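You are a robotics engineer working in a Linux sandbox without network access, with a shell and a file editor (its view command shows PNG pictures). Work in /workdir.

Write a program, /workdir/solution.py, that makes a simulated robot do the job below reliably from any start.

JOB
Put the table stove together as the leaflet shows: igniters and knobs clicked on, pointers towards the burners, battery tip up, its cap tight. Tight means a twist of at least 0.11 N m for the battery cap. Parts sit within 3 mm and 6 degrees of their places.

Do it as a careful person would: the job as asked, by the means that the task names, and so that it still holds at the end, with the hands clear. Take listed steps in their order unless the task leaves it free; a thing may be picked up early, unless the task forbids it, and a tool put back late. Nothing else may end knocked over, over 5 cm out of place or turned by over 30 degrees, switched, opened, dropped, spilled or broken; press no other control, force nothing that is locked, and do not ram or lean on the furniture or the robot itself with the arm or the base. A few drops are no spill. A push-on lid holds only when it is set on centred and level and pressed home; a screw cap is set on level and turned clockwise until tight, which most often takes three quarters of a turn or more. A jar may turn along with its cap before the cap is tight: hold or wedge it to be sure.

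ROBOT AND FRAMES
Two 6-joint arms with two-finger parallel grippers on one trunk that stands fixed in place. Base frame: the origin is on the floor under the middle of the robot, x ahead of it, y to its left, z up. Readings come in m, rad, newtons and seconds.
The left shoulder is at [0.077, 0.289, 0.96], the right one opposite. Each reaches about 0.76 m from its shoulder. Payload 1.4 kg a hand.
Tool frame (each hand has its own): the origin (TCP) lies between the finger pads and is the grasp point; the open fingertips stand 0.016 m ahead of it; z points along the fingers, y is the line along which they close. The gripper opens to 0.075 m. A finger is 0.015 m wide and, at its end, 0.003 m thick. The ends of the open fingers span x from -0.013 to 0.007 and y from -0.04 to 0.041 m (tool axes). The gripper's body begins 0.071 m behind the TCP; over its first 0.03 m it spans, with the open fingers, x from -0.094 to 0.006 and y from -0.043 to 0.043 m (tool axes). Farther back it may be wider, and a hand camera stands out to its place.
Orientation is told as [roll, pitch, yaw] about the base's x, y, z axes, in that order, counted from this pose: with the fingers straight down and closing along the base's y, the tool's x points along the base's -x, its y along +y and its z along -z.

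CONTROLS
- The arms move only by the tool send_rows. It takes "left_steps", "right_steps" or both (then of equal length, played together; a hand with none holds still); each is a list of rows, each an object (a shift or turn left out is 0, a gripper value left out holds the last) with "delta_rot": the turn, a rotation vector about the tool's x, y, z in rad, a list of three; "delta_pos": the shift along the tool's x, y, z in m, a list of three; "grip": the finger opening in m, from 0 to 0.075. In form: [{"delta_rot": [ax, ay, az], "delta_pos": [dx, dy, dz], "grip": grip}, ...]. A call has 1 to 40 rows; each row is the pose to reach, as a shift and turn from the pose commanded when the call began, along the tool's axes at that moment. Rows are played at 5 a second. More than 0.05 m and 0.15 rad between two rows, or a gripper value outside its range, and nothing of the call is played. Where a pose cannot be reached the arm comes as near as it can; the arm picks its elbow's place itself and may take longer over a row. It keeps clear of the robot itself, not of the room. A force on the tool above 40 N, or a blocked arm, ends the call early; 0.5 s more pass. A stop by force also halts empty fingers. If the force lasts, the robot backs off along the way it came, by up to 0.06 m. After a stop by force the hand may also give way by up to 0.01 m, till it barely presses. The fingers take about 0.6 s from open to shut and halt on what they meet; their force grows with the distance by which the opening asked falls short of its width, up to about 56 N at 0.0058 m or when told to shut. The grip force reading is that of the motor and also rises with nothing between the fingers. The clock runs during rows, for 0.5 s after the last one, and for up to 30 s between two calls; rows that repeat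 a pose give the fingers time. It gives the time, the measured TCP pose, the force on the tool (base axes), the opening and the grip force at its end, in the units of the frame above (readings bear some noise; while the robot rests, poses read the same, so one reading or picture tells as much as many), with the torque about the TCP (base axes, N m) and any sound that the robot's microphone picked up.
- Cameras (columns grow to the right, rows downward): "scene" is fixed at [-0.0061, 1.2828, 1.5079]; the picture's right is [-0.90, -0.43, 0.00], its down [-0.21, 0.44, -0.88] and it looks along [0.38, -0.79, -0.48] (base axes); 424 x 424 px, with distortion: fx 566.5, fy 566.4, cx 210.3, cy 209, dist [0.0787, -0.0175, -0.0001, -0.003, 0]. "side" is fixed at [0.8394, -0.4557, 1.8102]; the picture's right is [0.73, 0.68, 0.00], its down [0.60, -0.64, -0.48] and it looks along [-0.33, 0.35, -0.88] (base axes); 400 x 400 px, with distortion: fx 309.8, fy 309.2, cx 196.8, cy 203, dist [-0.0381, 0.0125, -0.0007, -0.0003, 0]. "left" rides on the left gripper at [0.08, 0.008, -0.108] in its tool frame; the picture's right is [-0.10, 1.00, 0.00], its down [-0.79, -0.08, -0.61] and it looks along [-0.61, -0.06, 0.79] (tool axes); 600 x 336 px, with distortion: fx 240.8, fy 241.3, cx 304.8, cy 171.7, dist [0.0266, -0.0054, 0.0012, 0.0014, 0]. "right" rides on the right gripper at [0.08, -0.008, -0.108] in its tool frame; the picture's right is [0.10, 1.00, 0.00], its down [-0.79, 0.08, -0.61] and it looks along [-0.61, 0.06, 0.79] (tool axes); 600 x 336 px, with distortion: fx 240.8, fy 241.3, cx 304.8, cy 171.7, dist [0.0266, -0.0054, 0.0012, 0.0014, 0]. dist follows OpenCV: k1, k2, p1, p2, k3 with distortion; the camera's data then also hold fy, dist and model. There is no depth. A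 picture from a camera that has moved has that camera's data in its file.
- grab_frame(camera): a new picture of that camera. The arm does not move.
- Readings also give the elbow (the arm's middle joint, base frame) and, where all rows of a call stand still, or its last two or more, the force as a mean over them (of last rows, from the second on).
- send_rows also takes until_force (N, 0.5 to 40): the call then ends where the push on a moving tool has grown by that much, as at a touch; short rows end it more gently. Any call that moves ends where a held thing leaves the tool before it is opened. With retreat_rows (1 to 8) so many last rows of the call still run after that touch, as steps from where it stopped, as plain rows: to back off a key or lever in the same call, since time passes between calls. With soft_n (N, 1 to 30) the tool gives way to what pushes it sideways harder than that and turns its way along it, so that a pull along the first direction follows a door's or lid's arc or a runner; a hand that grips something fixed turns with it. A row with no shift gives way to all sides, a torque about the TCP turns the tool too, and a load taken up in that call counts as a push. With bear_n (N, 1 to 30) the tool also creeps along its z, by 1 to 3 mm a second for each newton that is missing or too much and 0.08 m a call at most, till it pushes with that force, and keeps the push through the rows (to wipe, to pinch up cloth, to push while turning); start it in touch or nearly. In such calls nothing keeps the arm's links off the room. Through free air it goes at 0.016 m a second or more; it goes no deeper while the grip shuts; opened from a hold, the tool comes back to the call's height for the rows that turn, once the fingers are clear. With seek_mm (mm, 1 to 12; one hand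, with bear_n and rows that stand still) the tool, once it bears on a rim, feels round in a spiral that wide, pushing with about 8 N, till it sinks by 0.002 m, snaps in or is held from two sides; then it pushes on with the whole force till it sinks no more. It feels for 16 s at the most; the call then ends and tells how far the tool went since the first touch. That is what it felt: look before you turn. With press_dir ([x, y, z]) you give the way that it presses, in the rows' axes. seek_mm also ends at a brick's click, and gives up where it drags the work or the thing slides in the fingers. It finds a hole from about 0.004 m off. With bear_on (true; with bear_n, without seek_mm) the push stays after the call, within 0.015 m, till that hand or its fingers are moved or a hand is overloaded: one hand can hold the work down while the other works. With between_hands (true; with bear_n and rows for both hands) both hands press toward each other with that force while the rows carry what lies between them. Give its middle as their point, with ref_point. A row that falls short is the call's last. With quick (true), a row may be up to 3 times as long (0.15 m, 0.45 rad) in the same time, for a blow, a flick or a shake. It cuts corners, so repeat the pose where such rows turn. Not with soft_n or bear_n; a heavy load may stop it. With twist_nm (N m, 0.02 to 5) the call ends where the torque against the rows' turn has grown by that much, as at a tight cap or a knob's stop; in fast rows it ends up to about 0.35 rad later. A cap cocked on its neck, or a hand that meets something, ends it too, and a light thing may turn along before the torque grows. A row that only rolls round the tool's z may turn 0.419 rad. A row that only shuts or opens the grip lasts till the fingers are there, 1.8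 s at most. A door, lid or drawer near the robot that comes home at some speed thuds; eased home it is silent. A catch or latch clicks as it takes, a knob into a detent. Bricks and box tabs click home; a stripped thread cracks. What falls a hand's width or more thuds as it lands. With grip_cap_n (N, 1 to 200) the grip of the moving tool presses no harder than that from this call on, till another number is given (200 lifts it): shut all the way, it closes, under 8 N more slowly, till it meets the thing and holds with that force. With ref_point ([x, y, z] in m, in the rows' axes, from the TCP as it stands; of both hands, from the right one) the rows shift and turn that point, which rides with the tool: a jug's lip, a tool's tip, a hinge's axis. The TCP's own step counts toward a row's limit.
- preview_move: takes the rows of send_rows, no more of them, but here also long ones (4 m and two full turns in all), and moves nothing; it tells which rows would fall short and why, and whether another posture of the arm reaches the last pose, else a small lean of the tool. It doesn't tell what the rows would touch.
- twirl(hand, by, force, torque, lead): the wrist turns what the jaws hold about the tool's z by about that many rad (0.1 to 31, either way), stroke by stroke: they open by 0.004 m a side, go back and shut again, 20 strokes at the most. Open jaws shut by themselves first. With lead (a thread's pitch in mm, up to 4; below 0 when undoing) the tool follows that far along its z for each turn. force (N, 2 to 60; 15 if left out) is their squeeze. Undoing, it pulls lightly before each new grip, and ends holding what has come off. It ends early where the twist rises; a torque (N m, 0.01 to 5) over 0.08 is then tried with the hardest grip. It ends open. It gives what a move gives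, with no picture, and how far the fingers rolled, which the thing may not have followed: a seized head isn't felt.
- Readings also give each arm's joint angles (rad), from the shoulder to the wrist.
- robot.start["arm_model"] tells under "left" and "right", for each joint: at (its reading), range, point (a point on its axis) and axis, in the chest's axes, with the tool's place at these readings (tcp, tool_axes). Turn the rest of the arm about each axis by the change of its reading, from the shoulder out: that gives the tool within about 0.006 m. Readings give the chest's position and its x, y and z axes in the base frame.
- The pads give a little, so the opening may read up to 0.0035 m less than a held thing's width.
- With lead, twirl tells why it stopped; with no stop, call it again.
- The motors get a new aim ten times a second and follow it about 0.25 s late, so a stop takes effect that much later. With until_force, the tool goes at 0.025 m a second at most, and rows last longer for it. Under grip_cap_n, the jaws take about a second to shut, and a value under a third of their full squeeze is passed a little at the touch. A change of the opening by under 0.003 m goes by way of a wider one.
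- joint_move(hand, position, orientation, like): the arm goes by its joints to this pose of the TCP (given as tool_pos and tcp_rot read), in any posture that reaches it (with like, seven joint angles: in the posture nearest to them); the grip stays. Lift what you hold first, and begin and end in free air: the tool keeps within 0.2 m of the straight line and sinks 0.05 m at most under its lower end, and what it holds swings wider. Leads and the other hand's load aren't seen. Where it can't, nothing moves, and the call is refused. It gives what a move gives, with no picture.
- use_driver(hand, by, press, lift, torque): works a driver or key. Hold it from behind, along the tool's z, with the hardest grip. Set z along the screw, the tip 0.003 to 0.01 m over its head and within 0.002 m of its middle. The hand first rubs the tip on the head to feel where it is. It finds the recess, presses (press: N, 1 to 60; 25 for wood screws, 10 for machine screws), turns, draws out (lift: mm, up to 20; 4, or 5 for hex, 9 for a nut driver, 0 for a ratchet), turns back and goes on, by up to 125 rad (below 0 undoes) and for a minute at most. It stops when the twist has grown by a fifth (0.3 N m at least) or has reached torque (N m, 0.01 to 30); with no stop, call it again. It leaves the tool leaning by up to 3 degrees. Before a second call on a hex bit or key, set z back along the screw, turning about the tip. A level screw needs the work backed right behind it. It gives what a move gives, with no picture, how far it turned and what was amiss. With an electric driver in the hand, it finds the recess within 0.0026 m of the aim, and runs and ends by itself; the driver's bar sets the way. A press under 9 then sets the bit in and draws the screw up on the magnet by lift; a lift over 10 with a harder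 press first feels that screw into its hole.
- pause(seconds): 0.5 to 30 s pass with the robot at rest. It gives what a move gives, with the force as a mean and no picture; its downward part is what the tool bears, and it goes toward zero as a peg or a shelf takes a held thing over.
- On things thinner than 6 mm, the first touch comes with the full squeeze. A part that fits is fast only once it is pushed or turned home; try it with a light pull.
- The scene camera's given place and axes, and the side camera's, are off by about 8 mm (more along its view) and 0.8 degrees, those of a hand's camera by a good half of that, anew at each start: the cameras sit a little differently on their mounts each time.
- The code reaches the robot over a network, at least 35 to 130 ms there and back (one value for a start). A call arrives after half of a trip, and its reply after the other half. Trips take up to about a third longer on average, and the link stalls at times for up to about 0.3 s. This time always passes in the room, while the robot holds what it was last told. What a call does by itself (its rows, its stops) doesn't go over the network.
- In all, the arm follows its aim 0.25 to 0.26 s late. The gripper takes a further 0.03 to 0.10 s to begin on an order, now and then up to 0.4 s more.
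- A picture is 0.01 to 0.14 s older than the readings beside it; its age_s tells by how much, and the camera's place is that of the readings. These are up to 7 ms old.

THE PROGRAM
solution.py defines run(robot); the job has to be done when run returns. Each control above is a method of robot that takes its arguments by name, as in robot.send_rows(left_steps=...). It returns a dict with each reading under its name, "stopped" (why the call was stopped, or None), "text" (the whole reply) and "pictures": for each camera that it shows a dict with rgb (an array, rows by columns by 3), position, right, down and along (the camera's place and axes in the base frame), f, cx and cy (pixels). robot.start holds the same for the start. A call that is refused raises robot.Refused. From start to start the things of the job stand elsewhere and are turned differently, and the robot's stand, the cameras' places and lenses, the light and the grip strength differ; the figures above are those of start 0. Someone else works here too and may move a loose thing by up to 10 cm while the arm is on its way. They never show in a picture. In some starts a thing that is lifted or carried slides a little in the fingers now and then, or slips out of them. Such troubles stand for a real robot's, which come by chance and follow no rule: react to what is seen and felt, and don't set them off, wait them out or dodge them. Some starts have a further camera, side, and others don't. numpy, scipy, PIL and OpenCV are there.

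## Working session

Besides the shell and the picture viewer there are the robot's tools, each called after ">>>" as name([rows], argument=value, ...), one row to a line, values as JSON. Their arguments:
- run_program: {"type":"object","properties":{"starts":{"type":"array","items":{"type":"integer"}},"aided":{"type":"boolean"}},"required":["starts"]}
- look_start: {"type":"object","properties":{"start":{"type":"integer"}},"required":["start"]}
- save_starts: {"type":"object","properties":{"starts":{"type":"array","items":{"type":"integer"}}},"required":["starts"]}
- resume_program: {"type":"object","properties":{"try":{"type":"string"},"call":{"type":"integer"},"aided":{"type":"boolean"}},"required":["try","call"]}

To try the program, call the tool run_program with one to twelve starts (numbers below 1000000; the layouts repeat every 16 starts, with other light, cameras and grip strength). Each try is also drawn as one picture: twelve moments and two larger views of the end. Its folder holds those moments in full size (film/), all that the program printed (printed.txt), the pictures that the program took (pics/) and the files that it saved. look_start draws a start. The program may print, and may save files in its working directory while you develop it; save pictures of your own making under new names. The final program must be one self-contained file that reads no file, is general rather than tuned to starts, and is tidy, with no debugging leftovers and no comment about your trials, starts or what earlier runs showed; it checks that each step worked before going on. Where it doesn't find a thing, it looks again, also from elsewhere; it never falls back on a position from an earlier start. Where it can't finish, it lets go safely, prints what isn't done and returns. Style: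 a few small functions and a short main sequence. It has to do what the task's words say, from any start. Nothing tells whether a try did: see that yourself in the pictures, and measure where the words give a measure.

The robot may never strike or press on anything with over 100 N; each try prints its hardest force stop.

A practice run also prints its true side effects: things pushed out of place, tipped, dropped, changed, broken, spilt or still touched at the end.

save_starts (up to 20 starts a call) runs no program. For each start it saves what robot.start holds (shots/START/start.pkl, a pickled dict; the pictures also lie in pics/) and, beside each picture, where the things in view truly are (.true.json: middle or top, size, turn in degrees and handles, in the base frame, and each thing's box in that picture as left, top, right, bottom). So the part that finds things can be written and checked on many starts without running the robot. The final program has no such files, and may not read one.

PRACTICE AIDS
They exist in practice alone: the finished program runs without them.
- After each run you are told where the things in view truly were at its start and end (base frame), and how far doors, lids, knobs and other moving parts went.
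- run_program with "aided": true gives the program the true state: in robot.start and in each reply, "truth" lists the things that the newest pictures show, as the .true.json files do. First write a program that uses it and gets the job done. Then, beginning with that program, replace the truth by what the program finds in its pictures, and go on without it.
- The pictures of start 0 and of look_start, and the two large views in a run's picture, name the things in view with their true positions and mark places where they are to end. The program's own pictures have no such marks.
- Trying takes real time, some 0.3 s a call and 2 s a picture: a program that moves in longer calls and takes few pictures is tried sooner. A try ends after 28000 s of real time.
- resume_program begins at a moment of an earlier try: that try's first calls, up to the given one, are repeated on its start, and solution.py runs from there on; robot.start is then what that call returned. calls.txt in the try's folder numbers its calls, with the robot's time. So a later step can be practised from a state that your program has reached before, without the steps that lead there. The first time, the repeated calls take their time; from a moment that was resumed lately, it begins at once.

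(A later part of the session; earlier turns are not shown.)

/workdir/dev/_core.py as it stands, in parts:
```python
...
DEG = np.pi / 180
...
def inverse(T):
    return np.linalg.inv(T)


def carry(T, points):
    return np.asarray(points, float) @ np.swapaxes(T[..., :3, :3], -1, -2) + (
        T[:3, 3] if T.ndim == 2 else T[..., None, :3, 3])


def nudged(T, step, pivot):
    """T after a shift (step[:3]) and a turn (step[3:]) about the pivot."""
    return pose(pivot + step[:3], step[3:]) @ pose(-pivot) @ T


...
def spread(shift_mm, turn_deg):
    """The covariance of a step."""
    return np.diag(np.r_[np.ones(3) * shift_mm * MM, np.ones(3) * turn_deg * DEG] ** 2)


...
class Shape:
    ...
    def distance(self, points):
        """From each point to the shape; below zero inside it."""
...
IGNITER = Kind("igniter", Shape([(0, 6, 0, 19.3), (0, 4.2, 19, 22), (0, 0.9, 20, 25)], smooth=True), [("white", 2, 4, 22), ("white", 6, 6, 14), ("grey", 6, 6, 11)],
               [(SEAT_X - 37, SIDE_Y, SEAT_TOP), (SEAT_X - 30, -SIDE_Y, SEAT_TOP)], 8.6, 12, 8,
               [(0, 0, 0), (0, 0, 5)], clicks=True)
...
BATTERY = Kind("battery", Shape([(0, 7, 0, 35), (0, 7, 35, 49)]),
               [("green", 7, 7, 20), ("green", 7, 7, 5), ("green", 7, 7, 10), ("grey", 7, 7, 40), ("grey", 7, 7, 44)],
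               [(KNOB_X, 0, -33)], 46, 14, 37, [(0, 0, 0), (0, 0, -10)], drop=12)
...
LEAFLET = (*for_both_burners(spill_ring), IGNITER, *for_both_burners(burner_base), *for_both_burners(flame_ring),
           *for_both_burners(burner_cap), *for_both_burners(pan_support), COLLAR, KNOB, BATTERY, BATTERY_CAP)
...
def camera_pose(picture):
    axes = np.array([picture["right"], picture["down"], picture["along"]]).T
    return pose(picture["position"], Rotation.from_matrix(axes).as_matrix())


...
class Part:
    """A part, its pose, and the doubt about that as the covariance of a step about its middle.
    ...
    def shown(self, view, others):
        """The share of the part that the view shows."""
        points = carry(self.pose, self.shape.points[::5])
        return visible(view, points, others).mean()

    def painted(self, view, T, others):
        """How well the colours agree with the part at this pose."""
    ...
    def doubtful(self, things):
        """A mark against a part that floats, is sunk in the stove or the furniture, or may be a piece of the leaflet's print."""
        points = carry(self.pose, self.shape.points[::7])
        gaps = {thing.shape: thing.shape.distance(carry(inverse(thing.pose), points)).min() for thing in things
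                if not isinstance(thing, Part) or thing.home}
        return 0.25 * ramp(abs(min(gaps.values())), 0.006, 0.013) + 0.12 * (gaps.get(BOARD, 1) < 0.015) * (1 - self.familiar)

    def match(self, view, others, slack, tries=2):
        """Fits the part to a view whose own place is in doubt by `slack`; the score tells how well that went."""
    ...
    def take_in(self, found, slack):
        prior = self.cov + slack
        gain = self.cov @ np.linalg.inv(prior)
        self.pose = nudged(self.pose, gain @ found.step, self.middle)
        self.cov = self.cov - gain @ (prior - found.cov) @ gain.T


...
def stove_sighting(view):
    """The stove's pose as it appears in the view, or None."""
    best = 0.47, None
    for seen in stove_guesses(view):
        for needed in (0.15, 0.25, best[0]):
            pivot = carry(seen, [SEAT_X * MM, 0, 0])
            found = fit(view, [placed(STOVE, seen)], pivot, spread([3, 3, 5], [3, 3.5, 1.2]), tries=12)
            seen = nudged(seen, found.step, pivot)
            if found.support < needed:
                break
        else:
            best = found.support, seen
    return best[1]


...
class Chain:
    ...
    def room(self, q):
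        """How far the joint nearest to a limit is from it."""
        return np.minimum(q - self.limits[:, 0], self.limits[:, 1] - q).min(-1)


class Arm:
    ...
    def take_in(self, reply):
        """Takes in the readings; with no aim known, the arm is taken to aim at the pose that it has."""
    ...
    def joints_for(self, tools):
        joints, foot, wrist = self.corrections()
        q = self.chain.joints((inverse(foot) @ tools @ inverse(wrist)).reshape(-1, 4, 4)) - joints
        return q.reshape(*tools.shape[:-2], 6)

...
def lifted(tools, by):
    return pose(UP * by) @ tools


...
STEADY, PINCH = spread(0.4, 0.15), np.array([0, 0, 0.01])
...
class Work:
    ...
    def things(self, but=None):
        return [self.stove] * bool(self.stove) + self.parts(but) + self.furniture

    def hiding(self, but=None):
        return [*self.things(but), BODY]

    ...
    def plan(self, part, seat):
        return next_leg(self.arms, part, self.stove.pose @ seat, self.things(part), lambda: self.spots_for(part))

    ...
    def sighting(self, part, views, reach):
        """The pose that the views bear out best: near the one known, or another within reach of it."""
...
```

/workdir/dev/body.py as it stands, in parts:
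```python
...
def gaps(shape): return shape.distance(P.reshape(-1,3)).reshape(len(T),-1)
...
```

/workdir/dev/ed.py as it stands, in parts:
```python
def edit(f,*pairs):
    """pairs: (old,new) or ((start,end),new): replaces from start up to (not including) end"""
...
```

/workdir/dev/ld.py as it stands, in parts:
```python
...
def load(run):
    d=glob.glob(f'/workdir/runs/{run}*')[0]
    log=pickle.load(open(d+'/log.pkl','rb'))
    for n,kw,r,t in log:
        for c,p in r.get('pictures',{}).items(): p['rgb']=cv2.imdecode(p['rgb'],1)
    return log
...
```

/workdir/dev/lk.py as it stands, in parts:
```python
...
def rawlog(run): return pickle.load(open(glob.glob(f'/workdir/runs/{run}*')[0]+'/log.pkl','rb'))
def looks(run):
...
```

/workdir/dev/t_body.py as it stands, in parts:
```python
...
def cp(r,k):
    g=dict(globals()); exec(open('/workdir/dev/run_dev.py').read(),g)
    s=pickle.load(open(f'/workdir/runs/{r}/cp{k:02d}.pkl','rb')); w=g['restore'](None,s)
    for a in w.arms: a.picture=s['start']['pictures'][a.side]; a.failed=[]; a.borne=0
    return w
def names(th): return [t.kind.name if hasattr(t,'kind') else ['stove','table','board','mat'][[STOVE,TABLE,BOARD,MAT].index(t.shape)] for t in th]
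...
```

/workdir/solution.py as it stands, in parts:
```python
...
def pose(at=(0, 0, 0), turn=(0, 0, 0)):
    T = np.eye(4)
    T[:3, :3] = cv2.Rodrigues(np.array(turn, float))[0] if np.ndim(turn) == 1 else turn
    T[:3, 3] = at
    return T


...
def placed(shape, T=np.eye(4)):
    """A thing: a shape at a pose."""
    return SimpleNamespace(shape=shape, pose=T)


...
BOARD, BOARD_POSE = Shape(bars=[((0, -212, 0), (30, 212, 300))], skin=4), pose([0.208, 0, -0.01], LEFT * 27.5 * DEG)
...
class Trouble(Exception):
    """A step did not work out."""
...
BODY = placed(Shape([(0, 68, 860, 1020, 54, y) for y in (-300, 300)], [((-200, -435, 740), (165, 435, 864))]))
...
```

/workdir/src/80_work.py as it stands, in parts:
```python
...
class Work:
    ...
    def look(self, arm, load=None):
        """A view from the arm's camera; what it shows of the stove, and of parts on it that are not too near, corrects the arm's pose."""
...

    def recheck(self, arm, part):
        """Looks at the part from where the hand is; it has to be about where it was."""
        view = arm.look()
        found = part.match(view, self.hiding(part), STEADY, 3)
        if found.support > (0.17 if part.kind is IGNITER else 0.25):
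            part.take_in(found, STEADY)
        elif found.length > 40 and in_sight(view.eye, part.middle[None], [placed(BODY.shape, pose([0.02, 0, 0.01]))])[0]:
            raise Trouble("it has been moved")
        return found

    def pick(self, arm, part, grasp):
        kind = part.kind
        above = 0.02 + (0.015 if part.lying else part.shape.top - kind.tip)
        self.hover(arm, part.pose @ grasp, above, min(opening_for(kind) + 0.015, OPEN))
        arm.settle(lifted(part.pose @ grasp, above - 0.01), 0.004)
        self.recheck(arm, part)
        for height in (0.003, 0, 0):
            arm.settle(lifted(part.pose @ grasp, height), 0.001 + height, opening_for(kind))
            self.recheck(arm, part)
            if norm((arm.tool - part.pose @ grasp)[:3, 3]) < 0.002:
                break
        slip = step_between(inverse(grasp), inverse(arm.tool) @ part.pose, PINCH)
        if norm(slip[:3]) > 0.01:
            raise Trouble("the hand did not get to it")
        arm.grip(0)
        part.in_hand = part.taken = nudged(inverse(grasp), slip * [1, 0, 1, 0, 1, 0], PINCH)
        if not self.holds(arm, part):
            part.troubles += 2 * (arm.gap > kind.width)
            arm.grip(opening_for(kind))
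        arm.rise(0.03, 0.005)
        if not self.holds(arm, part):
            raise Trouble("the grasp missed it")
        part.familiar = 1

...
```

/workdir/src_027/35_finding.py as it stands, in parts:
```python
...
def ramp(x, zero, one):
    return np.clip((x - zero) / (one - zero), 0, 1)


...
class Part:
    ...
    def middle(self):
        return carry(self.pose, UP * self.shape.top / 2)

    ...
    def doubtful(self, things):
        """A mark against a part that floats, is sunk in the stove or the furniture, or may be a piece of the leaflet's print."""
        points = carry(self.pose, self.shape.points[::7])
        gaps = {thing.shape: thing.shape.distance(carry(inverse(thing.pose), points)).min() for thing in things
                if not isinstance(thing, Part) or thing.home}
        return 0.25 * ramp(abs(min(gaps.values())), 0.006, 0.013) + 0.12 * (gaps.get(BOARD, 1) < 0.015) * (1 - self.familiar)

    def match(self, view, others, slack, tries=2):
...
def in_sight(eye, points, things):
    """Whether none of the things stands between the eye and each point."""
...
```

```bash
cd /workdir/dev; cat > t_b5.py <<'E'
from t_body import *
run='027_start1172'; w=cp(run,16); A=looks(run)
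p=[p for p in w.loose if p.kind is BATTERY][0]
def bat(k): return [T for n,T in A[k].things if n=='battery'][0]
def desc(T): return (T[:3,3]*1e3).round(1),T[:3,2].round(2)
for k in (594,598,600,607): print(k,*desc(bat(k)))
p.pose=bat(600); p.cov=spread(1,1)
for ks in ((594,595),(607,609),(611,613,615)):
    V=[A[k].view for k in ks]; b=w.sighting(p,V,.16); print(ks,'%.2f'%b.score,np.round(b.scores,2),*desc(b.pose),'doubt %.2f'%b.doubtful(w.hiding(p)),'shift %.1f'%(b.shift*1e3))
    for v in V:
        q=Part(BATTERY,p.pose,p.cov+spread(4,3),familiar=.8); f=q.match(v,w.hiding(p),spread(1,.3)); T=nudged(q.pose,f.step,q.middle); print('    sup %.2f len %d sur %.1f'%(f.support,f.length,f.surprise),(f.step[:3]*1e3).round(1),'paint %.2f shown %.2f'%(q.painted(v,T,w.hiding(p)),q.shown(v,w.hiding(p))))
    pts=carry(p.pose,p.shape.points[::7]); print('    gaps',[(n,round(1e3*t.shape.distance(carry(inverse(t.pose),pts)).min(),1)) for n,t in zip(names(w.furniture),w.furniture)])
E
python t_b5.py; cd ..; H=70 S=400 python dev/lk.py 027_start1172:594-615; sed -n '/== 16 /,/== 17/p' runs/027_start1172/trace.txt | head -22
```

```text
594 [ 682.1 -257.2  749.1] [0.76 0.   0.65]
598 [ 682.8 -255.   748.4] [0.76 0.02 0.65]
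600 [ 684.1 -254.3  747.5] [0.75 0.02 0.66]
607 [ 684.1 -254.3  747.5] [0.75 0.02 0.66]
(594, 595) 0.45 [0.59 0.59] [ 684.1 -255.5  747.9] [0.75 0.02 0.66] doubt 0.02 shift 1.2
    sup 0.59 len 264 sur 0.3 [-0.  -1.1  0.4] paint 0.74 shown 1.00
    sup 0.60 len 264 sur 0.3 [-0.2 -1.1  0.6] paint 0.75 shown 1.00
    gaps [('mat', np.float64(2.7)), ('table', np.float64(4.4)), ('board', np.float64(3.5))]
(607, 609) 0.22 [0.41 0.54] [ 680.5 -258.5  747.3] [ 0.9  -0.18  0.41] doubt 0.15 shift 10.8
    sup 0.35 len 159 sur 1.5 [-1.9 -5.1 -2.8] paint 0.65 shown 0.71
    sup 0.22 len 214 sur 1.4 [ 0.7 -4.7 -1.3] paint 0.63 shown 1.00
    gaps [('mat', np.float64(2.7)), ('table', np.float64(4.4)), ('board', np.float64(3.5))]
(611, 613, 615) 0.18 [0.28 0.22 0.32] [ 685.9 -259.4  746.9] [0.74 0.02 0.68] doubt 0.02 shift 5.3
    sup 0.28 len 171 sur 1.3 [ 1.1 -5.1 -1.2] paint 0.68 shown 1.00
    sup 0.23 len 137 sur 1.3 [-0.9 -5.2 -1.1] paint 0.63 shown 0.71
    sup 0.35 len 175 sur 1.4 [-2.7 -5.  -1.4] paint 0.57 shown 1.00
    gaps [('mat', np.float64(2.7)), ('table', np.float64(4.4)), ('board', np.float64(3.5))]
592 == 16 battery cpu 150
592   plan right 25.8 False
594   stove 0.88 len 343 sur 2.3 step -2.4 -2.4 -2.4
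595   stove 0.90 len 353 sur 0.3 step -0.1 -0.1 -0.1
595  inspect True 0.44 moved 0.9 1.8 -0.5 at 683.0 -255.9 748.5 tilt 49
595   plan right 27.4 False
597   appr 0.4 -0.1 2.9 | -0.4 0.0 0.0
598   recheck 0.48 sur 1.0 step -0.2 1.0 -0.3 
599   appr 2.1 1.0 7.9 | 0.3 -0.6 0.0
600   recheck 0.53 sur 1.8 step 1.2 0.6 -1.0 
601   appr -1.9 -0.9 -2.4 | 1.0 -0.4 0.6
602   appr -0.9 1.9 -2.0 | -0.5 0.8 -0.3
603   appr -1.3 1.3 -2.8 | -0.4 0.4 0.1
604   appr -0.7 -0.1 -2.4 | 0.0 0.3 -0.3
605 TROUBLE recheck it has been moved
605 TROUBLE pick it has been moved
605   plan right 30.7 False
607   stove 0.70 len 495 sur 1.1 step -0.7 0.0 -1.1
609   stove 0.50 len 1947 sur 3.0 step -0.8 1.5 0.8
611   stove 0.51 len 3042 sur 2.4 step -0.1 0.9 0.4
613   stove 0.58 len 1333 sur 1.8 step -1.0 -0.6 1.2
615   stove 0.55 len 1002 sur 1.6 step 0.1 1.0 -1.0
```

View /workdir/v/a.png

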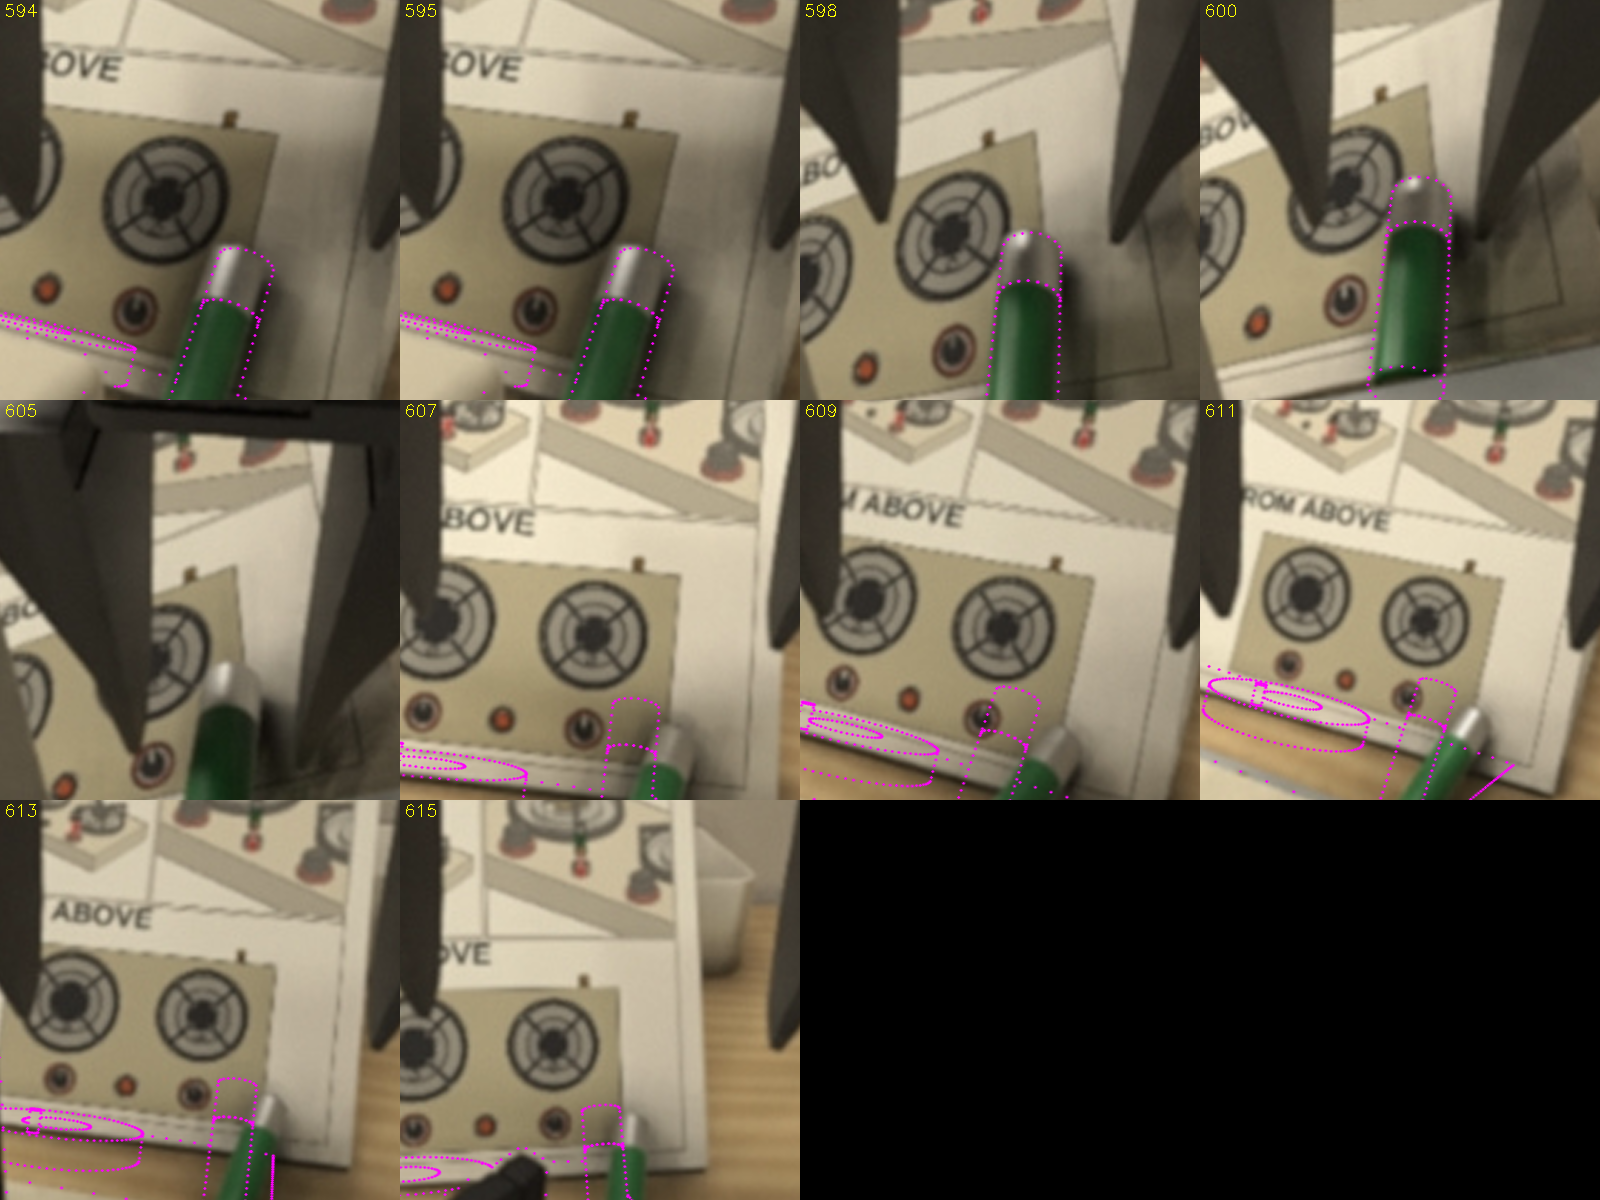

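```bash
cd /workdir; sed -n 1,150p src/30_vision.py
```

```text
# ---------------------------------------------------------------- fitting shapes to pictures

def camera_pose(picture):
    axes = np.array([picture["right"], picture["down"], picture["along"]]).T
    return pose(picture["position"], Rotation.from_matrix(axes).as_matrix())


def gradients(image, blur=0.8):
    x = np.arange(-3, 4)
    bell = np.exp(-0.5 * (x / blur) ** 2)
    slope, bell = x * bell / (x * x * bell).sum(), bell / bell.sum()
    return cv2.sepFilter2D(image, cv2.CV_32F, slope, bell), cv2.sepFilter2D(image, cv2.CV_32F, bell, slope)


def edge_field(gx, gy, soft=4.0):
    """The edges' directions as cosine and sine of twice their angle, near unit length for a clear edge."""
    power = (gx * gx + gy * gy).sum(-1) + soft ** 2
    return (gx * gx - gy * gy).sum(-1) / power, 2 * (gx * gy).sum(-1) / power


class View:
    """A picture, the pose of its camera, the colour of grey in it, and the pixels that the hand leaves free."""

    def __init__(self, picture, camera, grey=None):
        self.lens, self.rgb, self.camera, self.grey = picture, picture["rgb"], camera, grey
        self.free = np.zeros(self.rgb.shape[:2], np.uint8)
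        self.free[4:-3, 3:-3] = 1
        self.colours = None

    @property
    def eye(self):
        return self.camera[:3, 3]

    def pixel(self, points):
        lens, local = self.lens, (points - self.eye) @ self.camera[:3, :3]
        depth = np.maximum(local[..., 2], 0.005)
        x, y = local[..., 0] / depth, local[..., 1] / depth
        k1, k2, p1, p2 = lens["dist"][:4]
        r2 = np.minimum(x * x + y * y, 3)
        bulge = 1 + k1 * r2 + k2 * r2 * r2
        return np.stack([lens["f"] * (x * bulge + 2 * p1 * x * y + p2 * (r2 + 2 * x * x)) + lens["cx"],
                         lens["fy"] * (y * bulge + p1 * (r2 + 2 * y * y) + 2 * p2 * x * y) + lens["cy"]], -1)

    def at(self, image, pixels):
        u, v = (pixels[..., 0] + 0.5).astype(int), (pixels[..., 1] + 0.5).astype(int)
        return image[np.clip(v, 0, image.shape[0] - 1), np.clip(u, 0, image.shape[1] - 1)]

    def shows(self, points):
        return (self.at(self.free, self.pixel(points)) > 0) & ((points - self.eye) @ self.camera[:3, 2] > 0.02)

    @functools.lru_cache(6)
    def slopes(self):
        return gradients(self.rgb)

    @functools.lru_cache(6)
    def fields(self):
        """The directions of all edges, and those from dark to light."""
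        gx, gy = (g.sum(-1) for g in self.slopes())
        length = np.sqrt(gx * gx + gy * gy + 20 ** 2)
        return cv2.GaussianBlur(np.dstack([*edge_field(*self.slopes()), gx / length, gy / length]) * self.free[..., None], (0, 0), 1.2)

    def edges_near(self, pixels, normals, dark, reach):
        """Offsets and weights of the three clearest edges along each normal."""
        offsets = np.arange(-reach, reach + 0.01, 0.5)
        grid = (pixels[:, None] + offsets[:, None] * normals[:, None]).astype(np.float32)
        gx, gy = (cv2.remap(g, grid, None, cv2.INTER_CUBIC, borderMode=cv2.BORDER_REPLICATE) for g in self.slopes())
        nx, ny = normals.T[..., None, None].astype(np.float32)
        across, along = gx * nx + gy * ny, norm(gy * nx - gx * ny)
        across = np.where(dark[:, None], across.sum(-1) / 3 ** 0.5, norm(across))
        before, here, after = across[:, :-2], across[:, 1:-1], across[:, 2:]
        peaks = np.where((here >= before) & (here > after), np.maximum(here - 1.3 * along[:, 1:-1], 0), 0)
        places = offsets[1:-1] + 0.25 * (before - after) / np.minimum(before - 2 * here + after, -1e-6)
        best = np.argsort(-peaks, 1)[:, :3]
        peaks = np.take_along_axis(peaks, best, 1)
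        return np.take_along_axis(places, best, 1), peaks ** 2 / (peaks ** 2 + 9) * np.sqrt(peaks / (peaks[:, :1] + 1e-6))

    def rough_match(self, pixels, normals, dark):
        """How well each set of pixels lies on edges that run across the normals."""
        nx, ny = normals.T
        wanted = np.c_[~dark * (nx * nx - ny * ny), ~dark * 2 * nx * ny, dark * nx, dark * ny]
        return np.einsum("snk,nk->s", self.at(self.fields(), pixels), wanted.astype(np.float32))


def edges_in(view, things, others=(), motion=np.eye(4)):
    """The edge points of the things that the view shows, once they have moved by `motion`."""
    moved = [(thing.shape, motion @ thing.pose) for thing in things]
    found = []
    for shape, T in moved:
        points, steps, outward = shape.edges(carry(inverse(T), view.eye))
        found.append(np.c_[carry(T, points), steps @ T[:3, :3].T, outward @ T[:3, :3].T, np.full(len(points), shape.dark)])
    found = np.vstack(found)
    found = found[view.shows(found[:, :3])]
    for shape, T in moved + [(thing.shape, thing.pose) for thing in others]:
        back = inverse(T)
        found = found[~shape.hides(carry(back, found[:, :3]), carry(back, view.eye))]
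    back = inverse(motion)
    return SimpleNamespace(points=carry(back, found[:, :3]), steps=found[:, 3:6] @ back[:3, :3].T,
                           outward=found[:, 6:9] @ back[:3, :3].T, dark=found[:, 9] > 0)


def projected(view, edges, step, pivot):
    """Pixels, normals and lengths of the edge points after the step, and how a further step moves the pixels."""
    motion = nudged(np.eye(4), step, pivot)
    points = carry(motion, edges.points)
    shifts = np.stack([0 * points, 0.01 * edges.steps @ motion[:3, :3].T, 1e-5 * edges.outward @ motion[:3, :3].T,
                       *(1e-5 * axis + 0 * points for axis in np.eye(3))])
    pixels = view.pixel(points + shifts)
    along, outward, by_shift = pixels[1] - pixels[0], pixels[2] - pixels[0], (pixels[3:] - pixels[0]).transpose(1, 2, 0) / 1e-5
    normals = unit(along[:, ::-1] * [-1, 1])
    normals *= np.where((normals * outward).sum(1) < 0, -1, 1)[:, None]
    by_turn = np.cross((points - pivot - step[:3])[:, None], by_shift)
    return pixels[0], normals, 100 * norm(along), np.concatenate([by_shift, by_turn], -1)


def refine(view, edges, pivot, cov, step, scales):
    """Draws the edge points to the picture's edges; cov holds the step near zero.

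    Blur lets outlines look a little fatter or thinner, so a seventh unknown moves all of them outwards.
    """
    prior, step = np.linalg.inv(block_diag(cov + 1e-12 * np.eye(6), 0.35 ** 2)), np.r_[step, 0]
    for scale in scales:
        pixels, normals, lengths, moves = projected(view, edges, step[:6], pivot)
        slopes = np.c_[np.einsum("nk,nki->ni", normals, moves), np.ones(len(pixels))]
        offsets, weights = view.edges_near(pixels + step[6] * normals, normals, edges.dark, max(2.5 * scale, 2.5))
        trust, change = np.minimum(lengths / 3, 1)[:, None] / max(scale, 2) ** 2, np.zeros(7)
        for _ in range(4):
            pull = weights * np.exp(-0.5 * ((offsets - (slopes @ change)[:, None]) / scale) ** 2)
            pull *= trust / (pull.sum(1, keepdims=True) + 0.15)
            information = (slopes.T * pull.sum(1)) @ slopes + prior
            change = np.linalg.solve(information, slopes.T @ (pull * offsets).sum(1) - prior @ step)
        step = step + change
    met = (weights * np.exp(-0.5 * ((offsets - (slopes @ change)[:, None]) / 0.7) ** 2)).max(1)
    return SimpleNamespace(step=step[:6], cov=np.linalg.inv(information)[:6, :6], support=met @ lengths / lengths.sum(),
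                           length=lengths.sum(), surprise=np.sqrt(step @ prior @ step))


def rough_steps(view, edges, pivot, start, cov, count):
    """The most promising among many steps drawn from cov round the start."""
    some = slice(None, None, 1 + len(edges.points) // 150)
    pixels, normals, _, moves = (a[some] for a in projected(view, edges, start, pivot))
    steps = np.random.default_rng(0).multivariate_normal(np.zeros(6), cov, 300 * count, method="eigh")
    shifts = (steps @ moves.reshape(-1, 6).T).astype(np.float32).reshape(len(steps), -1, 2)
    scores = view.rough_match(pixels.astype(np.float32) + shifts, normals, edges.dark[some])
    return start + steps[np.argsort(-scores)[:count]]


def fit(view, things, pivot, cov, others=(), tries=4, start=np.zeros(6), search=None):
    """The step about the pivot that lays the things on the picture's edges, and the share of them that is met."""
    nothing = SimpleNamespace(step=np.zeros(6), cov=cov, support=0.0, length=0.0, surprise=0.0)
    edges = edges_in(view, things, others, nudged(np.eye(4), start, pivot))
```

```bash
cd /workdir/dev; cat > t_b6.py <<'E'
from t_body import *
def cases(run):
    """rechecks that raised 'moved': rebuilds the view from the last noted look"""
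    A=looks(run); tr=open(f'/workdir/runs/{run}/trace.txt').read().split('\n'); log=[x for x in rawlog(run)[1:] if x[0]!='note']
    for l in tr:
        if 'TROUBLE recheck' in l:
            k=int(l.split()[0]); j=max(i for i in A if i<k and A[i].meta); L=A[j]
            if L.tag!='recheck': print(run,k,'first recheck'); continue
            side,cam,tool,gap,grey=L.meta; cam2=cam@inverse(camera_pose(L.pic))@camera_pose(A[k].pic)
            A[k].meta=side,cam2,cam2@inverse(cam)@tool,log[k-2][2][side+'_finger_gap'],grey; yield k,A[k].view,L.things[-1]
K={k.name:k for k in LEAFLET}
for run in sys.argv[1:]:
    for k,v,(n,T) in cases(run):
        o=[]
        for more,tries in((spread(0,0),3),(spread(3,8),8)):
            p=Part(K[n],T,spread(.6,1)+more); f=p.match(v,[],STEADY,tries); o.append('%.2f sur %.1f %s %s'%(f.support,f.surprise,(f.step[:3]*1e3).round(),(f.step[3:]/DEG).round()))
        print(run,k,n,*o,sep=' | ')
E
python t_b6.py 027_start1172 027_start1163 027_start1179 026_start1156 026_start1153 026_start1162; sed -n '/== 16 /,$p' ../runs/027_start1179/trace.txt | sed -n 8,30p
cat > t_b7.py <<'E'
from t_dry import *
w=cp('027_start1179',16); p=[p for p in w.loose if p.kind is BATTERY][0]; leg=w.plan(p,BATTERY.seats[0]); a=leg.arm
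for h in (0,.012,.037,.051,.063,.073): print(h,a.joints_for(lifted(leg.target,h)@leg.grasp).round(2),a.chain.room(a.joints_for(lifted(leg.target,h)@leg.grasp)).round(3))
print(a.chain.limits.T.round(2))
E
python t_b7.py
```

```text
027_start1172 378 first recheck
027_start1172 | 605 | battery | 0.16 sur 1.6 [ 0. -0. -1.] [-0. -0.  0.] | 0.53 sur 1.4 [ 0. -1. -4.] [ 0.  2. -0.]
027_start1163 | 618 | igniter | 0.00 sur 0.0 [ 0. -0. -0.] [ 0. -0.  0.] | 0.38 sur 1.7 [1. 0. 5.] [ 4. -1.  1.]
027_start1163 911 first recheck
027_start1179 | 228 | igniter | 0.13 sur 0.1 [0. 0. 0.] [ 0. -0. -0.] | 0.29 sur 1.3 [0. 2. 1.] [-3.  8.  2.]
026_start1156 | 718 | battery | 0.18 sur 1.9 [-0. -0. -1.] [ 0. -0. -0.] | 0.60 sur 1.4 [ 1.  0. -4.] [ 1.  3. -1.]
026_start1162 108 first recheck
840   recheck 0.71 sur 1.4 step -1.1 0.9 0.1 
841   appr 0.7 0.3 -0.9 | -0.1 -0.0 -0.0
842   recheck 0.70 sur 0.9 step 0.1 0.3 -0.5 
843   appr -0.5 0.2 0.3 | -0.2 -0.1 -0.1
844   recheck 0.66 sur 0.6 step 0.0 0.2 0.1 
846  picked right z 738.3 pitch -35 gap 12.7
848   stove 0.53 len 3216 sur 3.1 step 0.2 1.6 -0.2
848   load 0.92 sur 0.6 step 0.4 0.3 0.0 at 1.1 3.3 73.7 tilt 2.2 gap 12.7
848 TROUBLE approach it is out of reach
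848 TROUBLE place it is out of reach
850   stove 0.51 len 4862 sur 3.3 step -1.5 0.4 1.5
850   load 0.87 sur 0.6 step 0.5 0.1 -0.1 at -50.5 17.9 51.4 tilt 1.3 gap 12.7
851   appr -4.4 0.2 -2.3 | 0.0 1.0 0.4
852   stove 0.50 len 4840 sur 3.3 step 0.1 -1.4 -1.0
852   load 0.80 sur 0.6 step 0.5 0.0 -0.1 at -52.1 16.1 48.8 tilt 0.9 gap 12.7
853   appr 1.7 2.1 4.0 | 0.5 -0.7 0.1
854   appr -0.5 0.0 -0.1 | -0.2 -0.0 0.1
855   stove 0.53 len 4759 sur 1.1 step -0.2 -0.2 -0.3
855   load 0.89 sur 0.5 step 0.4 -0.0 -0.1 at -47.0 14.1 38.1 tilt 0.2 gap 12.7
856   appr 0.9 1.1 0.8 | -0.1 -0.1 0.1
858   plan right 4.6 True
860   stove 0.55 len 5857 sur 0.7 step 0.1 -0.4 -0.3
862   stove 0.57 len 3366 sur 1.7 step 1.0 -0.3 0.0
0 [ 0.34  1.07  0.91  0.54  1.41 -0.25] 0.468
0.012 [ 0.34  1.06  0.88  0.58  1.41 -0.25] 0.437
0.037 [ 0.34  1.05  0.8   0.67  1.41 -0.25] 0.356
0.051 [ 0.34  1.06  0.74  0.73  1.41 -0.25] 0.296
0.063 [ 0.34  1.06  0.67  0.78  1.41 -0.25] 0.233
0.073 [ 0.34  1.08  0.61  0.83  1.41 -0.25] 0.169
[[-2.58 -1.54  0.44 -1.54  0.03 -2.06]
 [ 3.02  2.06  3.05  1.54  3.11  2.06]]
```

```bash
cd /workdir; python - <<'E'
import sys; sys.path.insert(0,'dev')
from ed import edit
edit('src/80_work.py',("""        if found.support > (0.17 if part.kind is IGNITER else 0.25):
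            part.take_in(found, STEADY)
        elif found.length""","""        if found.support < needed:
            part.cov, needed = part.cov + spread(3, 8), 0.35
            found = part.match(view, self.hiding(part), STEADY, 8)
        if found.support >= needed:
            part.take_in(found, STEADY)
        elif found.length"""),
("""        view = arm.look()
        found = part.match(view, self.hiding(part), STEADY, 3)
""","""        view, needed = arm.look(), 0.17 if part.kind is IGNITER else 0.25
        found = part.match(view, self.hiding(part), STEADY, 3)
"""))
E
grep -B9 -A3 'TROUBLE.*arm was stopped' runs/027_start1179/trace.txt | cut -c1-200 | head -30;  grep -B12 -A3 'TROUBLE.*arm was stopped' runs/027_start1163/trace.txt | cut -c1-200| head -30; sed -n '/== 8 /,/== 9 /p' runs/027_start1163/trace.txt | grep -vE '  (stove|appr|push|ease|recheck)' | cut -c1-150 | head -40
```

```text
438   appr -0.4 1.8 -1.7 | 0.6 0.2 0.1
439   recheck 0.72 sur 1.4 step -0.2 -0.4 1.5 
440   appr -0.5 0.8 0.2 | 0.2 -0.2 0.1
441   recheck 0.75 sur 0.6 step -0.2 0.0 0.2 
442   appr -0.5 -0.3 0.6 | 0.1 -0.1 -0.1
443   recheck 0.75 sur 0.5 step -0.1 0.2 0.0 
446  picked left z 750.8 pitch -42 gap 56.4
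448   ease 0.2 5.4 -1.4
448   send  t1032 F 8.0 -0.1 1.3 Mz 0.11 stopped in row 9 (left hand): the held thing left the tool; the commanded pose is now the measured o  []
448 TROUBLE go the arm was stopped: stopped in row 9 (left hand): the held thing left the tool; the commanded pose is now the measured one
448 TROUBLE place the arm was stopped: stopped in row 9 (left hand): the held thing left the tool; the commanded pose is now the measured one
448   plan left 5.2 True
452  inspect True 0.69 moved 13.3 1.9 -1.0 at 570.9 290.3 749.8 tilt 0
452   plan left 5.6 True
696   stove 0.62 len 3255 sur 1.5 step 0.1 -0.7 -0.4
698   stove 0.65 len 2273 sur 2.1 step 1.1 -0.1 0.7
698  search 7 ['0.38 392.4 -215.1 751.8']
698   plan right 7.8 True
700   stove 0.60 len 2001 sur 2.5 step 1.0 1.4 0.5
702   stove 0.48 len 1962 sur 1.9 step 1.2 -0.7 0.4
702  inspect True 0.47 moved 1.6 -0.4 -0.8 at 394.0 -215.5 738.5 tilt 0
702   plan right 10.0 True
704   appr -4.6 -0.5 -3.7 | -0.5 0.8 0.2
705   appr -2.9 0.4 -2.1 | -0.1 0.9 0.2
706   recheck 0.69 sur 1.0 step -0.2 -0.2 1.7 
708   send  t1852 F 0.6 0.3 -5.3 Mz 0.02 stopped in row 3 (right hand): the force on the tool passed its limit at 40 N (the readings are from  []
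708 TROUBLE approach the arm was stopped: stopped in row 3 (right hand): the force on the tool passed its limit at 40 N (the readings are from after the stop); the commanded pose is now the measured o
708 TROUBLE pick the arm was stopped: stopped in row 3 (right hand): the force on the tool passed its limit at 40 N (the readings are from after the stop); the commanded pose is now the measured one
708   plan left 9.8 True
711   stove 0.49 len 1548 sur 2.7 step 3.2 2.9 -0.4
712   stove 0.51 len 1532 sur 0.8 step 0.5 0.1 -0.1
1006 == 8 large burner cap cpu 976
1006   plan left 10.8 True
1011  inspect True 0.81 moved 4.2 -3.7 0.9 at 526.0 425.4 748.1 tilt 0
1011   plan left 9.9 True
1024  picked left z 747.5 pitch -42 gap 59.1
1026   load 0.61 sur 1.3 step 0.4 -0.1 0.7 at -9.5 -4.3 33.0 tilt 1.3 gap 59.1
1028   load 0.44 sur 0.6 step -0.1 -0.0 -0.3 at -1.9 2.4 22.8 tilt 3.5 gap 59.1
1031   load 0.51 sur 1.3 step 0.3 -0.2 0.9 at 0.3 0.4 10.1 tilt 2.5 gap 59.1
1036   load 0.52 sur 2.8 step -0.9 0.9 -2.4 at -1.2 0.1 4.7 tilt 1.2 gap 59.1
1040   load 0.41 sur 1.4 step -0.3 0.2 -0.6 at 0.3 0.4 13.6 tilt 5.3 gap 59.1
1045   send {'bear_n': 3} t2652 F 0.6 -2.7 5.0 Mz 0.09   []
1046   load 0.52 sur 1.3 step -0.3 0.3 -1.1 at 3.3 -3.3 3.6 tilt 5.4 gap 59.1
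1048   send {'bear_n': 8, 'seek_mm': 5} t2671 F 8.1 -7.0 3.2 Mz -0.10   went -0.3 0.0 1.4
1049   load 0.70 sur 1.2 step -0.0 -0.0 1.2 at 7.6 -8.4 10.6 tilt 23.4 gap 59.1
1051   load 0.85 sur 1.2 step 0.0 -0.0 1.1 at 5.9 -6.4 13.6 tilt 23.2 gap 59.1
1053   load 0.51 sur 1.6 step -0.2 0.0 -0.6 at -0.5 0.9 23.8 tilt 3.8 gap 59.1
1056   load 0.54 sur 0.9 step 0.4 -0.0 0.7 at 1.6 1.0 11.6 tilt 2.9 gap 59.1
1061   load 0.58 sur 1.4 step -1.0 0.8 -3.6 at -1.5 0.7 4.3 tilt 3.5 gap 59.1 SLID
1063   load 0.57 sur 1.9 step 0.2 -0.4 2.9 at -0.9 0.7 15.0 tilt 9.3 gap 59.1 SLID
1069   send {'bear_n': 3} t2716 F -1.1 -0.8 2.7 Mz 0.07   []
1070   load 0.37 sur 0.8 step -0.1 -0.2 0.0 at 4.2 -4.5 4.6 tilt 3.3 gap 59.1
1072   load 0.76 sur 1.5 step 0.5 -0.4 2.0 at 5.3 -5.2 15.5 tilt 9.5 gap 59.1 SLID
1075   load 0.45 sur 1.5 step -0.2 0.2 -0.8 at 1.3 1.5 23.3 tilt 2.2 gap 59.1
1080   load 0.54 sur 1.6 step -1.3 1.4 -4.1 at -1.1 3.3 5.3 tilt 4.5 gap 59.1 SLID
1082   load 0.52 sur 1.8 step 0.0 -0.4 2.7 at -1.9 -0.2 13.6 tilt 8.6 gap 59.1 SLID
1085   load 0.53 sur 0.3 step 0.1 -0.0 -0.0 at 0.4 -0.1 12.4 tilt 0.7 gap 59.1
1088   send {'bear_n': 3} t2754 F 0.1 -1.1 3.0 Mz 0.10   []
1089   load 0.71 sur 1.3 step 0.5 -0.4 1.9 at 6.4 -6.4 8.0 tilt 8.5 gap 59.1 SLID
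1091   load 0.73 sur 0.1 step 0.0 0.0 0.0 at 6.2 -6.1 12.9 tilt 8.4 gap 59.1
1093   load 0.45 sur 1.7 step -0.2 0.2 -1.1 at 1.2 -0.3 26.8 tilt 1.9 gap 59.1
1098   load 0.51 sur 0.8 step 0.1 0.1 0.1 at 1.8 -2.2 14.7 tilt 2.2 gap 59.1
1102   load 0.58 sur 1.9 step -1.8 1.8 -5.2 at -0.8 0.9 5.1 tilt 4.3 gap 59.1 SLID
1107   load 0.54 sur 2.2 step -0.3 0.3 -1.4 at -1.2 0.7 9.3 tilt 3.3 gap 59.1 UNSURE
1107 TROUBLE approach it is out of reach
1107 TROUBLE place it is out of reach
1109   load 0.31 sur 0.7 step -0.1 -0.5 0.6 at -15.6 109.8 0.2 tilt 3.7 gap 59.1
1111   load 0.23 sur 1.4 step -0.1 0.3 -0.7 at -16.5 110.0 -14.1 tilt 0.4 gap 59.1 UNSURE
1116   load 0.25 sur 0.5 step -0.1 -0.1 0.1 at -19.9 110.8 -21.1 tilt 0.5 gap 59.1
1118   load 0.29 sur 0.4 step -0.1 -0.2 0.2 at -20.6 111.7 -19.7 tilt 0.3 gap 59.1
1121   load 0.32 sur 0.5 step -0.2 -0.1 0.2 at -20.1 109.4 -21.5 tilt 0.6 gap 59.1
```

```bash
cd /workdir; python - <<'E'
import sys,re; sys.path.insert(0,'dev')
from ed import edit
s=open('src/80_work.py').read()
a=s.index("    def recheck(self, arm, part):"); b=s.index("    def pick(self, arm, part, grasp):")
s=s[:a]+'''    def recheck(self, arm, part):
        """Looks at the part from where the hand is; it has to be where it was, or only nudged."""
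        view, body = arm.look(), placed(BODY.shape, pose([0.02, 0, 0.01]))
        for nudge, tries, needed in ((0, 3, 0.17 if part.kind is IGNITER else 0.25), (spread(3, 8), 8, 0.35)):
            part.cov = part.cov + nudge
            found = part.match(view, self.hiding(part), STEADY, tries)
            if found.support > needed:
                part.take_in(found, STEADY)
                return found
            if found.length < 40 or not in_sight(view.eye, part.middle[None], [body])[0]:
                return found
        raise Trouble("it has been moved")

'''+s[b:]
open('src/80_work.py','w').write(s)
edit('src/35_finding.py',("""        return 0.25 * ramp(abs(min(gaps.values())), 0.006, 0.013) + 0.12 * (gaps.get(BOARD, 1) < 0.015) * (1 - self.familiar)
""","""        printed = gaps.get(BOARD, 1) < 0.015 and self.kind is not BATTERY
        return 0.25 * ramp(abs(min(gaps.values())), 0.006, 0.013) + 0.12 * printed * (1 - self.familiar)
"""))
E
python dev/build.py; python - <<'E'
import ast,re,collections
s=open('/workdir/solution.py').read(); t=ast.parse(s)
words=collections.Counter(re.findall(r'\w+',s))
defs=set()
for n in ast.walk(t):
    if isinstance(n,(ast.FunctionDef,ast.ClassDef)): defs.add(n.name)
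    if isinstance(n,ast.Name) and isinstance(n.ctx,ast.Store): defs.add(n.id)
    if isinstance(n,ast.Attribute) and isinstance(n.ctx,ast.Store): defs.add(n.attr)
    if isinstance(n,ast.alias): defs.add(n.asname or n.name)
    if isinstance(n,ast.arg): defs.add(n.arg)
print('once',[d for d in defs if words[d]<2])
for f in ast.walk(t):
    if isinstance(f,ast.FunctionDef):
        st={n.id for n in ast.walk(f) if isinstance(n,ast.Name) and isinstance(n.ctx,ast.Store)}|{a.arg for a in f.args.args}
        ld={n.id for n in ast.walk(f) if isinstance(n,ast.Name) and isinstance(n.ctx,ast.Load)}
        if st-ld-{'_','self'}: print(f.name,st-ld-{'_','self'})
sa={n.attr for n in ast.walk(t) if isinstance(n,ast.Attribute) and isinstance(n.ctx,ast.Store)}; la={n.attr for n in ast.walk(t) if isinstance(n,ast.Attribute) and isinstance(n.ctx,ast.Load)}
print('attrs never read',sa-la); print(max(map(len,s.split('\n'))),sum(len(l)>140 for l in s.split('\n')),len(s.split('\n')))
E
head -30 solution.py; grep -n '#' solution.py | cut -c1-150; sed -n 150,205p src/30_vision.py; cat dev/t_stock.py
```

```text
once []
edges {'eye'}
hides {'eye'}
attrs never read set()
164 7 1914
import contextlib
import functools
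import itertools
from types import SimpleNamespace

import cv2
import numpy as np
from scipy.linalg import block_diag
from scipy.spatial.transform import Rotation

MM = 0.001
DEG = np.pi / 180
AHEAD, LEFT, UP = np.eye(3)
FLAT = AHEAD + LEFT
FINGERS_DOWN = np.diag([-1.0, 1.0, -1.0, 1.0])


# ---------------------------------------------------------------- poses (4 x 4 matrices)

def pose(at=(0, 0, 0), turn=(0, 0, 0)):
    T = np.eye(4)
    T[:3, :3] = cv2.Rodrigues(np.array(turn, float))[0] if np.ndim(turn) == 1 else turn
    T[:3, 3] = at
    return T


def turns(axis, angles):
    """One pose for each angle about the axis."""
    T = np.tile(np.eye(4), (*np.shape(angles), 1, 1))
    T[..., :3, :3] = Rotation.from_rotvec(np.multiply.outer(angles, axis)).as_matrix()
18:# ---------------------------------------------------------------- poses (4 x 4 matrices)
99:# ---------------------------------------------------------------- shapes
185:# ---------------------------------------------------------------- the stove and its parts (in mm)
187:# The stove's frame: the middle of its top plate, x from the knobs to the burners, the large burner at +y.
196:# In the mat's frame: the table and two bins at its back, and the leaflet that leans back between them.
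272:# ---------------------------------------------------------------- fitting shapes to pictures
477:# ---------------------------------------------------------------- finding parts
744:# ---------------------------------------------------------------- the hand
747:# Cuts through a finger, in mm: z, x of its front and of its back, its thickness in front, its set-back behind.
808:# ---------------------------------------------------------------- the arms
1093:# ---------------------------------------------------------------- moving about the table
1095:# The robot's own body, where the arms' readings have it.
1208:# ---------------------------------------------------------------- planning grasps
1328:# ---------------------------------------------------------------- the work
    edges = edges_in(view, things, others, nudged(np.eye(4), start, pivot))
    if len(edges.points) < 12:
        return nothing
    starts = [start, *(rough_steps(view, edges, pivot, start, cov if search is None else search, tries) if tries else ())]
    best = max((refine(view, edges, pivot, cov, step, (2.5, 1.5, 1.0)) for step in starts),
               key=lambda found: found.support - 0.004 * found.surprise ** 2)
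    edges = edges_in(view, things, others, nudged(np.eye(4), best.step, pivot))
    return refine(view, edges, pivot, cov, best.step, (1.5, 1.0, 0.7, 0.5)) if len(edges.points) >= 12 else nothing


class Plane:
    """A view laid flat on a level plane over the table. Its weights fade with distance, and are zero where it is hidden."""
    CELL = 2 * MM
    X, Y = np.arange(0.1, 0.9, CELL), np.arange(-0.8, 0.8, CELL)

    def __init__(self, view, height, stove=None):
        rows, columns = abs(self.X - view.eye[0]) < 0.42, abs(self.Y - view.eye[1]) < 0.42
        x, y, self.cells = self.X[rows], self.Y[columns], np.ix_(rows, columns)
        self.points = np.dstack([*np.meshgrid(x, y, indexing="ij"), np.full((len(x), len(y)), height)]).astype(np.float32)
        self.pixels, free = view.pixel(self.points).astype(np.float32), view.free.copy()
        if stove and height < PLATE_Z:
            outline = view.pixel(carry(stove.pose, lattice((-110, 110, 6), (-190, 190, 9), ((height - PLATE_Z) / MM, 0, 2))))
            cv2.fillConvexPoly(free, cv2.convexHull(outline.astype(np.int32)), 0)
        self.free = np.float32(view.shows(self.points) * view.at(free, self.pixels))
        self.weights = self.free * np.float32(np.exp(-(norm(self.points - view.eye) / 0.3) ** 2) * 2.7)
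        self.rgb = self.laid(view.rgb)
        self.field = [f * self.free for f in edge_field(*gradients(self.rgb))]

    def laid(self, image):
        return cv2.remap(image, self.pixels, None, cv2.INTER_LINEAR, borderMode=cv2.BORDER_REPLICATE)

    def grid(self, radius):
        reach = int(radius / self.CELL) + 3
        return np.mgrid[-reach:reach + 1, -reach:reach + 1].astype(np.float32) * self.CELL

    def circles(self, radius):
        """For each place, how much of a circle round it runs along edges."""
        down, across = self.grid(radius)
        ring = np.exp(-0.5 * ((np.hypot(down, across) - radius) / (1.5 * MM)) ** 2)
        twice = 2 * np.arctan2(down, across)
        votes = sum(cv2.filter2D(f, -1, ring * g(twice)) for f, g in zip(self.field, (np.cos, np.sin)))
        return votes / ring.sum()

    def mean(self, image, inner, outer):
        """For each place, the image's mean over a ring round it."""
        radius = np.hypot(*self.grid(outer))
        ring = ((radius >= inner) & (radius <= outer)).astype(np.float32)
        return cv2.filter2D(image * self.free, -1, ring / ring.sum())

    def peaks(self, score, count, apart):
        size = int(apart / self.CELL) | 1
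        rows, columns = np.nonzero(score >= cv2.dilate(score, np.ones((size, size))).clip(1e-3))
        best = np.argsort(-score[rows, columns])[:count]
        return [(score[i, j], self.points[i, j].astype(float)) for i, j in zip(rows[best], columns[best])]


from t_body import *
for run in sys.argv[1:]:
    c=int(sorted(glob.glob(f'/workdir/runs/{run}/cp*.pkl'))[0][-6:-4]); w=cp(run,c); n=pickle.load(open(f'/workdir/runs/{run}/cp{c:02d}.pkl','rb'))['calls']; A=looks(run)
    views=[L.view for k,L in A.items() if k<=n and L.meta][-24:]; old=w.loose; w.loose=[]
    P=find_parts([k for k in LEAFLET for _ in k.seats],views,w.hiding(),w.possible)
    d=lambda p:'%s %.2f %s t%.0f'%(p.kind.name,p.score,(p.pose[:3,3]*1e3).round().astype(int),tilt_of(p.pose)/DEG)
    same=lambda p,q:p.kind is q.kind and norm(p.middle-q.middle)<.012
    print(run,len(old),len(P),'OLD',[d(p) for p in old if not any(same(p,q) for q in P)],'NEW',[d(p) for p in P if not any(same(p,q) for q in old)],'doubt',[(p.kind.name,round(float(p.doubtful(w.hiding())),2)) for p in P if p.doubtful(w.hiding())>0.02],flush=True)
```

```bash
cd /workdir; python - <<'E'
import pickle,glob,numpy as np
R={}
for f in sorted(glob.glob('runs/027_*/log.pkl')):
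    L=[(n,t) for n,_,_,t in pickle.load(open(f,'rb')) if n!='note']; R[f[14:18]]=L
t0=min(L[0][1] for L in R.values())
for k,L in R.items():
    t=np.array([x[1] for x in L])-t0; print(k,len(L),'start %.0f end %.0f min'%(t[0]/60,t[-1]/60),'pics',sum(n=='grab_frame' for n,_ in L),'calls per 10 min',np.histogram(t,np.arange(0,6000,600))[0])
E
head -5 runs/027_start1180/calls.txt | cut -c1-250; ls runs/027_start1180/pics | wc -l; df -h /workdir | tail -1; free -m
```

```text
1163 1553 start 0 end 84 min pics 571 calls per 10 min [164 176 133 132 122 235 266 227  98]
1171 784 start 1 end 45 min pics 249 calls per 10 min [136 185 154 215  94   0   0   0   0]
1172 1189 start 1 end 66 min pics 439 calls per 10 min [141 192 174 171 202 172 137   0   0]
1173 896 start 0 end 69 min pics 392 calls per 10 min [149 140 143  91 112 107 154   0   0]
1178 825 start 0 end 48 min pics 257 calls per 10 min [136 123 202 196 168   0   0   0   0]
1179 1264 start 1 end 63 min pics 350 calls per 10 min [137 169 164 206 257 248  83   0   0]
1180 748 start 0 end 44 min pics 249 calls per 10 min [169 194 171 146  68   0   0   0   0]
1 0.8 s joint_move
2 1.7 s joint_move
3 4.3 s send_rows
4 7.2 s send_rows
5 7.3 s grab_frame
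506
/dev/vda        252G   13G   69G  16% /
               total        used        free      shared  buff/cache   available
Mem:            3984         451        3112          13         685        3532
Swap:              0           0           0
```

```bash
cd /workdir; python - <<'E'
s=open('src/10_geometry.py').read()
if not s.startswith('"""'):
    open('src/10_geometry.py','w').write('''"""Puts the table stove together.

The hand cameras find the stove and its parts by fitting their shapes to the pictures, and each sight of the stove
corrects the arm's pose. The parts are fitted in the leaflet's order, each one checked by sight or by its click,
and the battery cap is turned till it stops the hand.
"""
'''+s)
E
cd dev; (timeout 300 python t_stock.py 027_start1172 027_start1180 2>&1 | cut -c1-600) & sleep 4; cat > t_rc.py <<'E'
from t_b6 import *
w=cp('027_start1172',16); p=[p for p in w.loose if p.kind is BATTERY][0]
for k,v,(n,T) in cases('027_start1172'):
    p.pose,p.cov=T,spread(.6,1); r=w.recheck(SimpleNamespace(look=lambda:v),p); print(k,r.support,(p.pose-T)[:3,3].round(4))
E
timeout 200 python t_rc.py; wait
```

```text
027_start1172 378 first recheck
605 0.5977301277319881 [-0. -0. -0.]
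027_start1172 18 18 OLD [] NEW [] doubt []
027_start1180 18 18 OLD [] NEW [] doubt []
```

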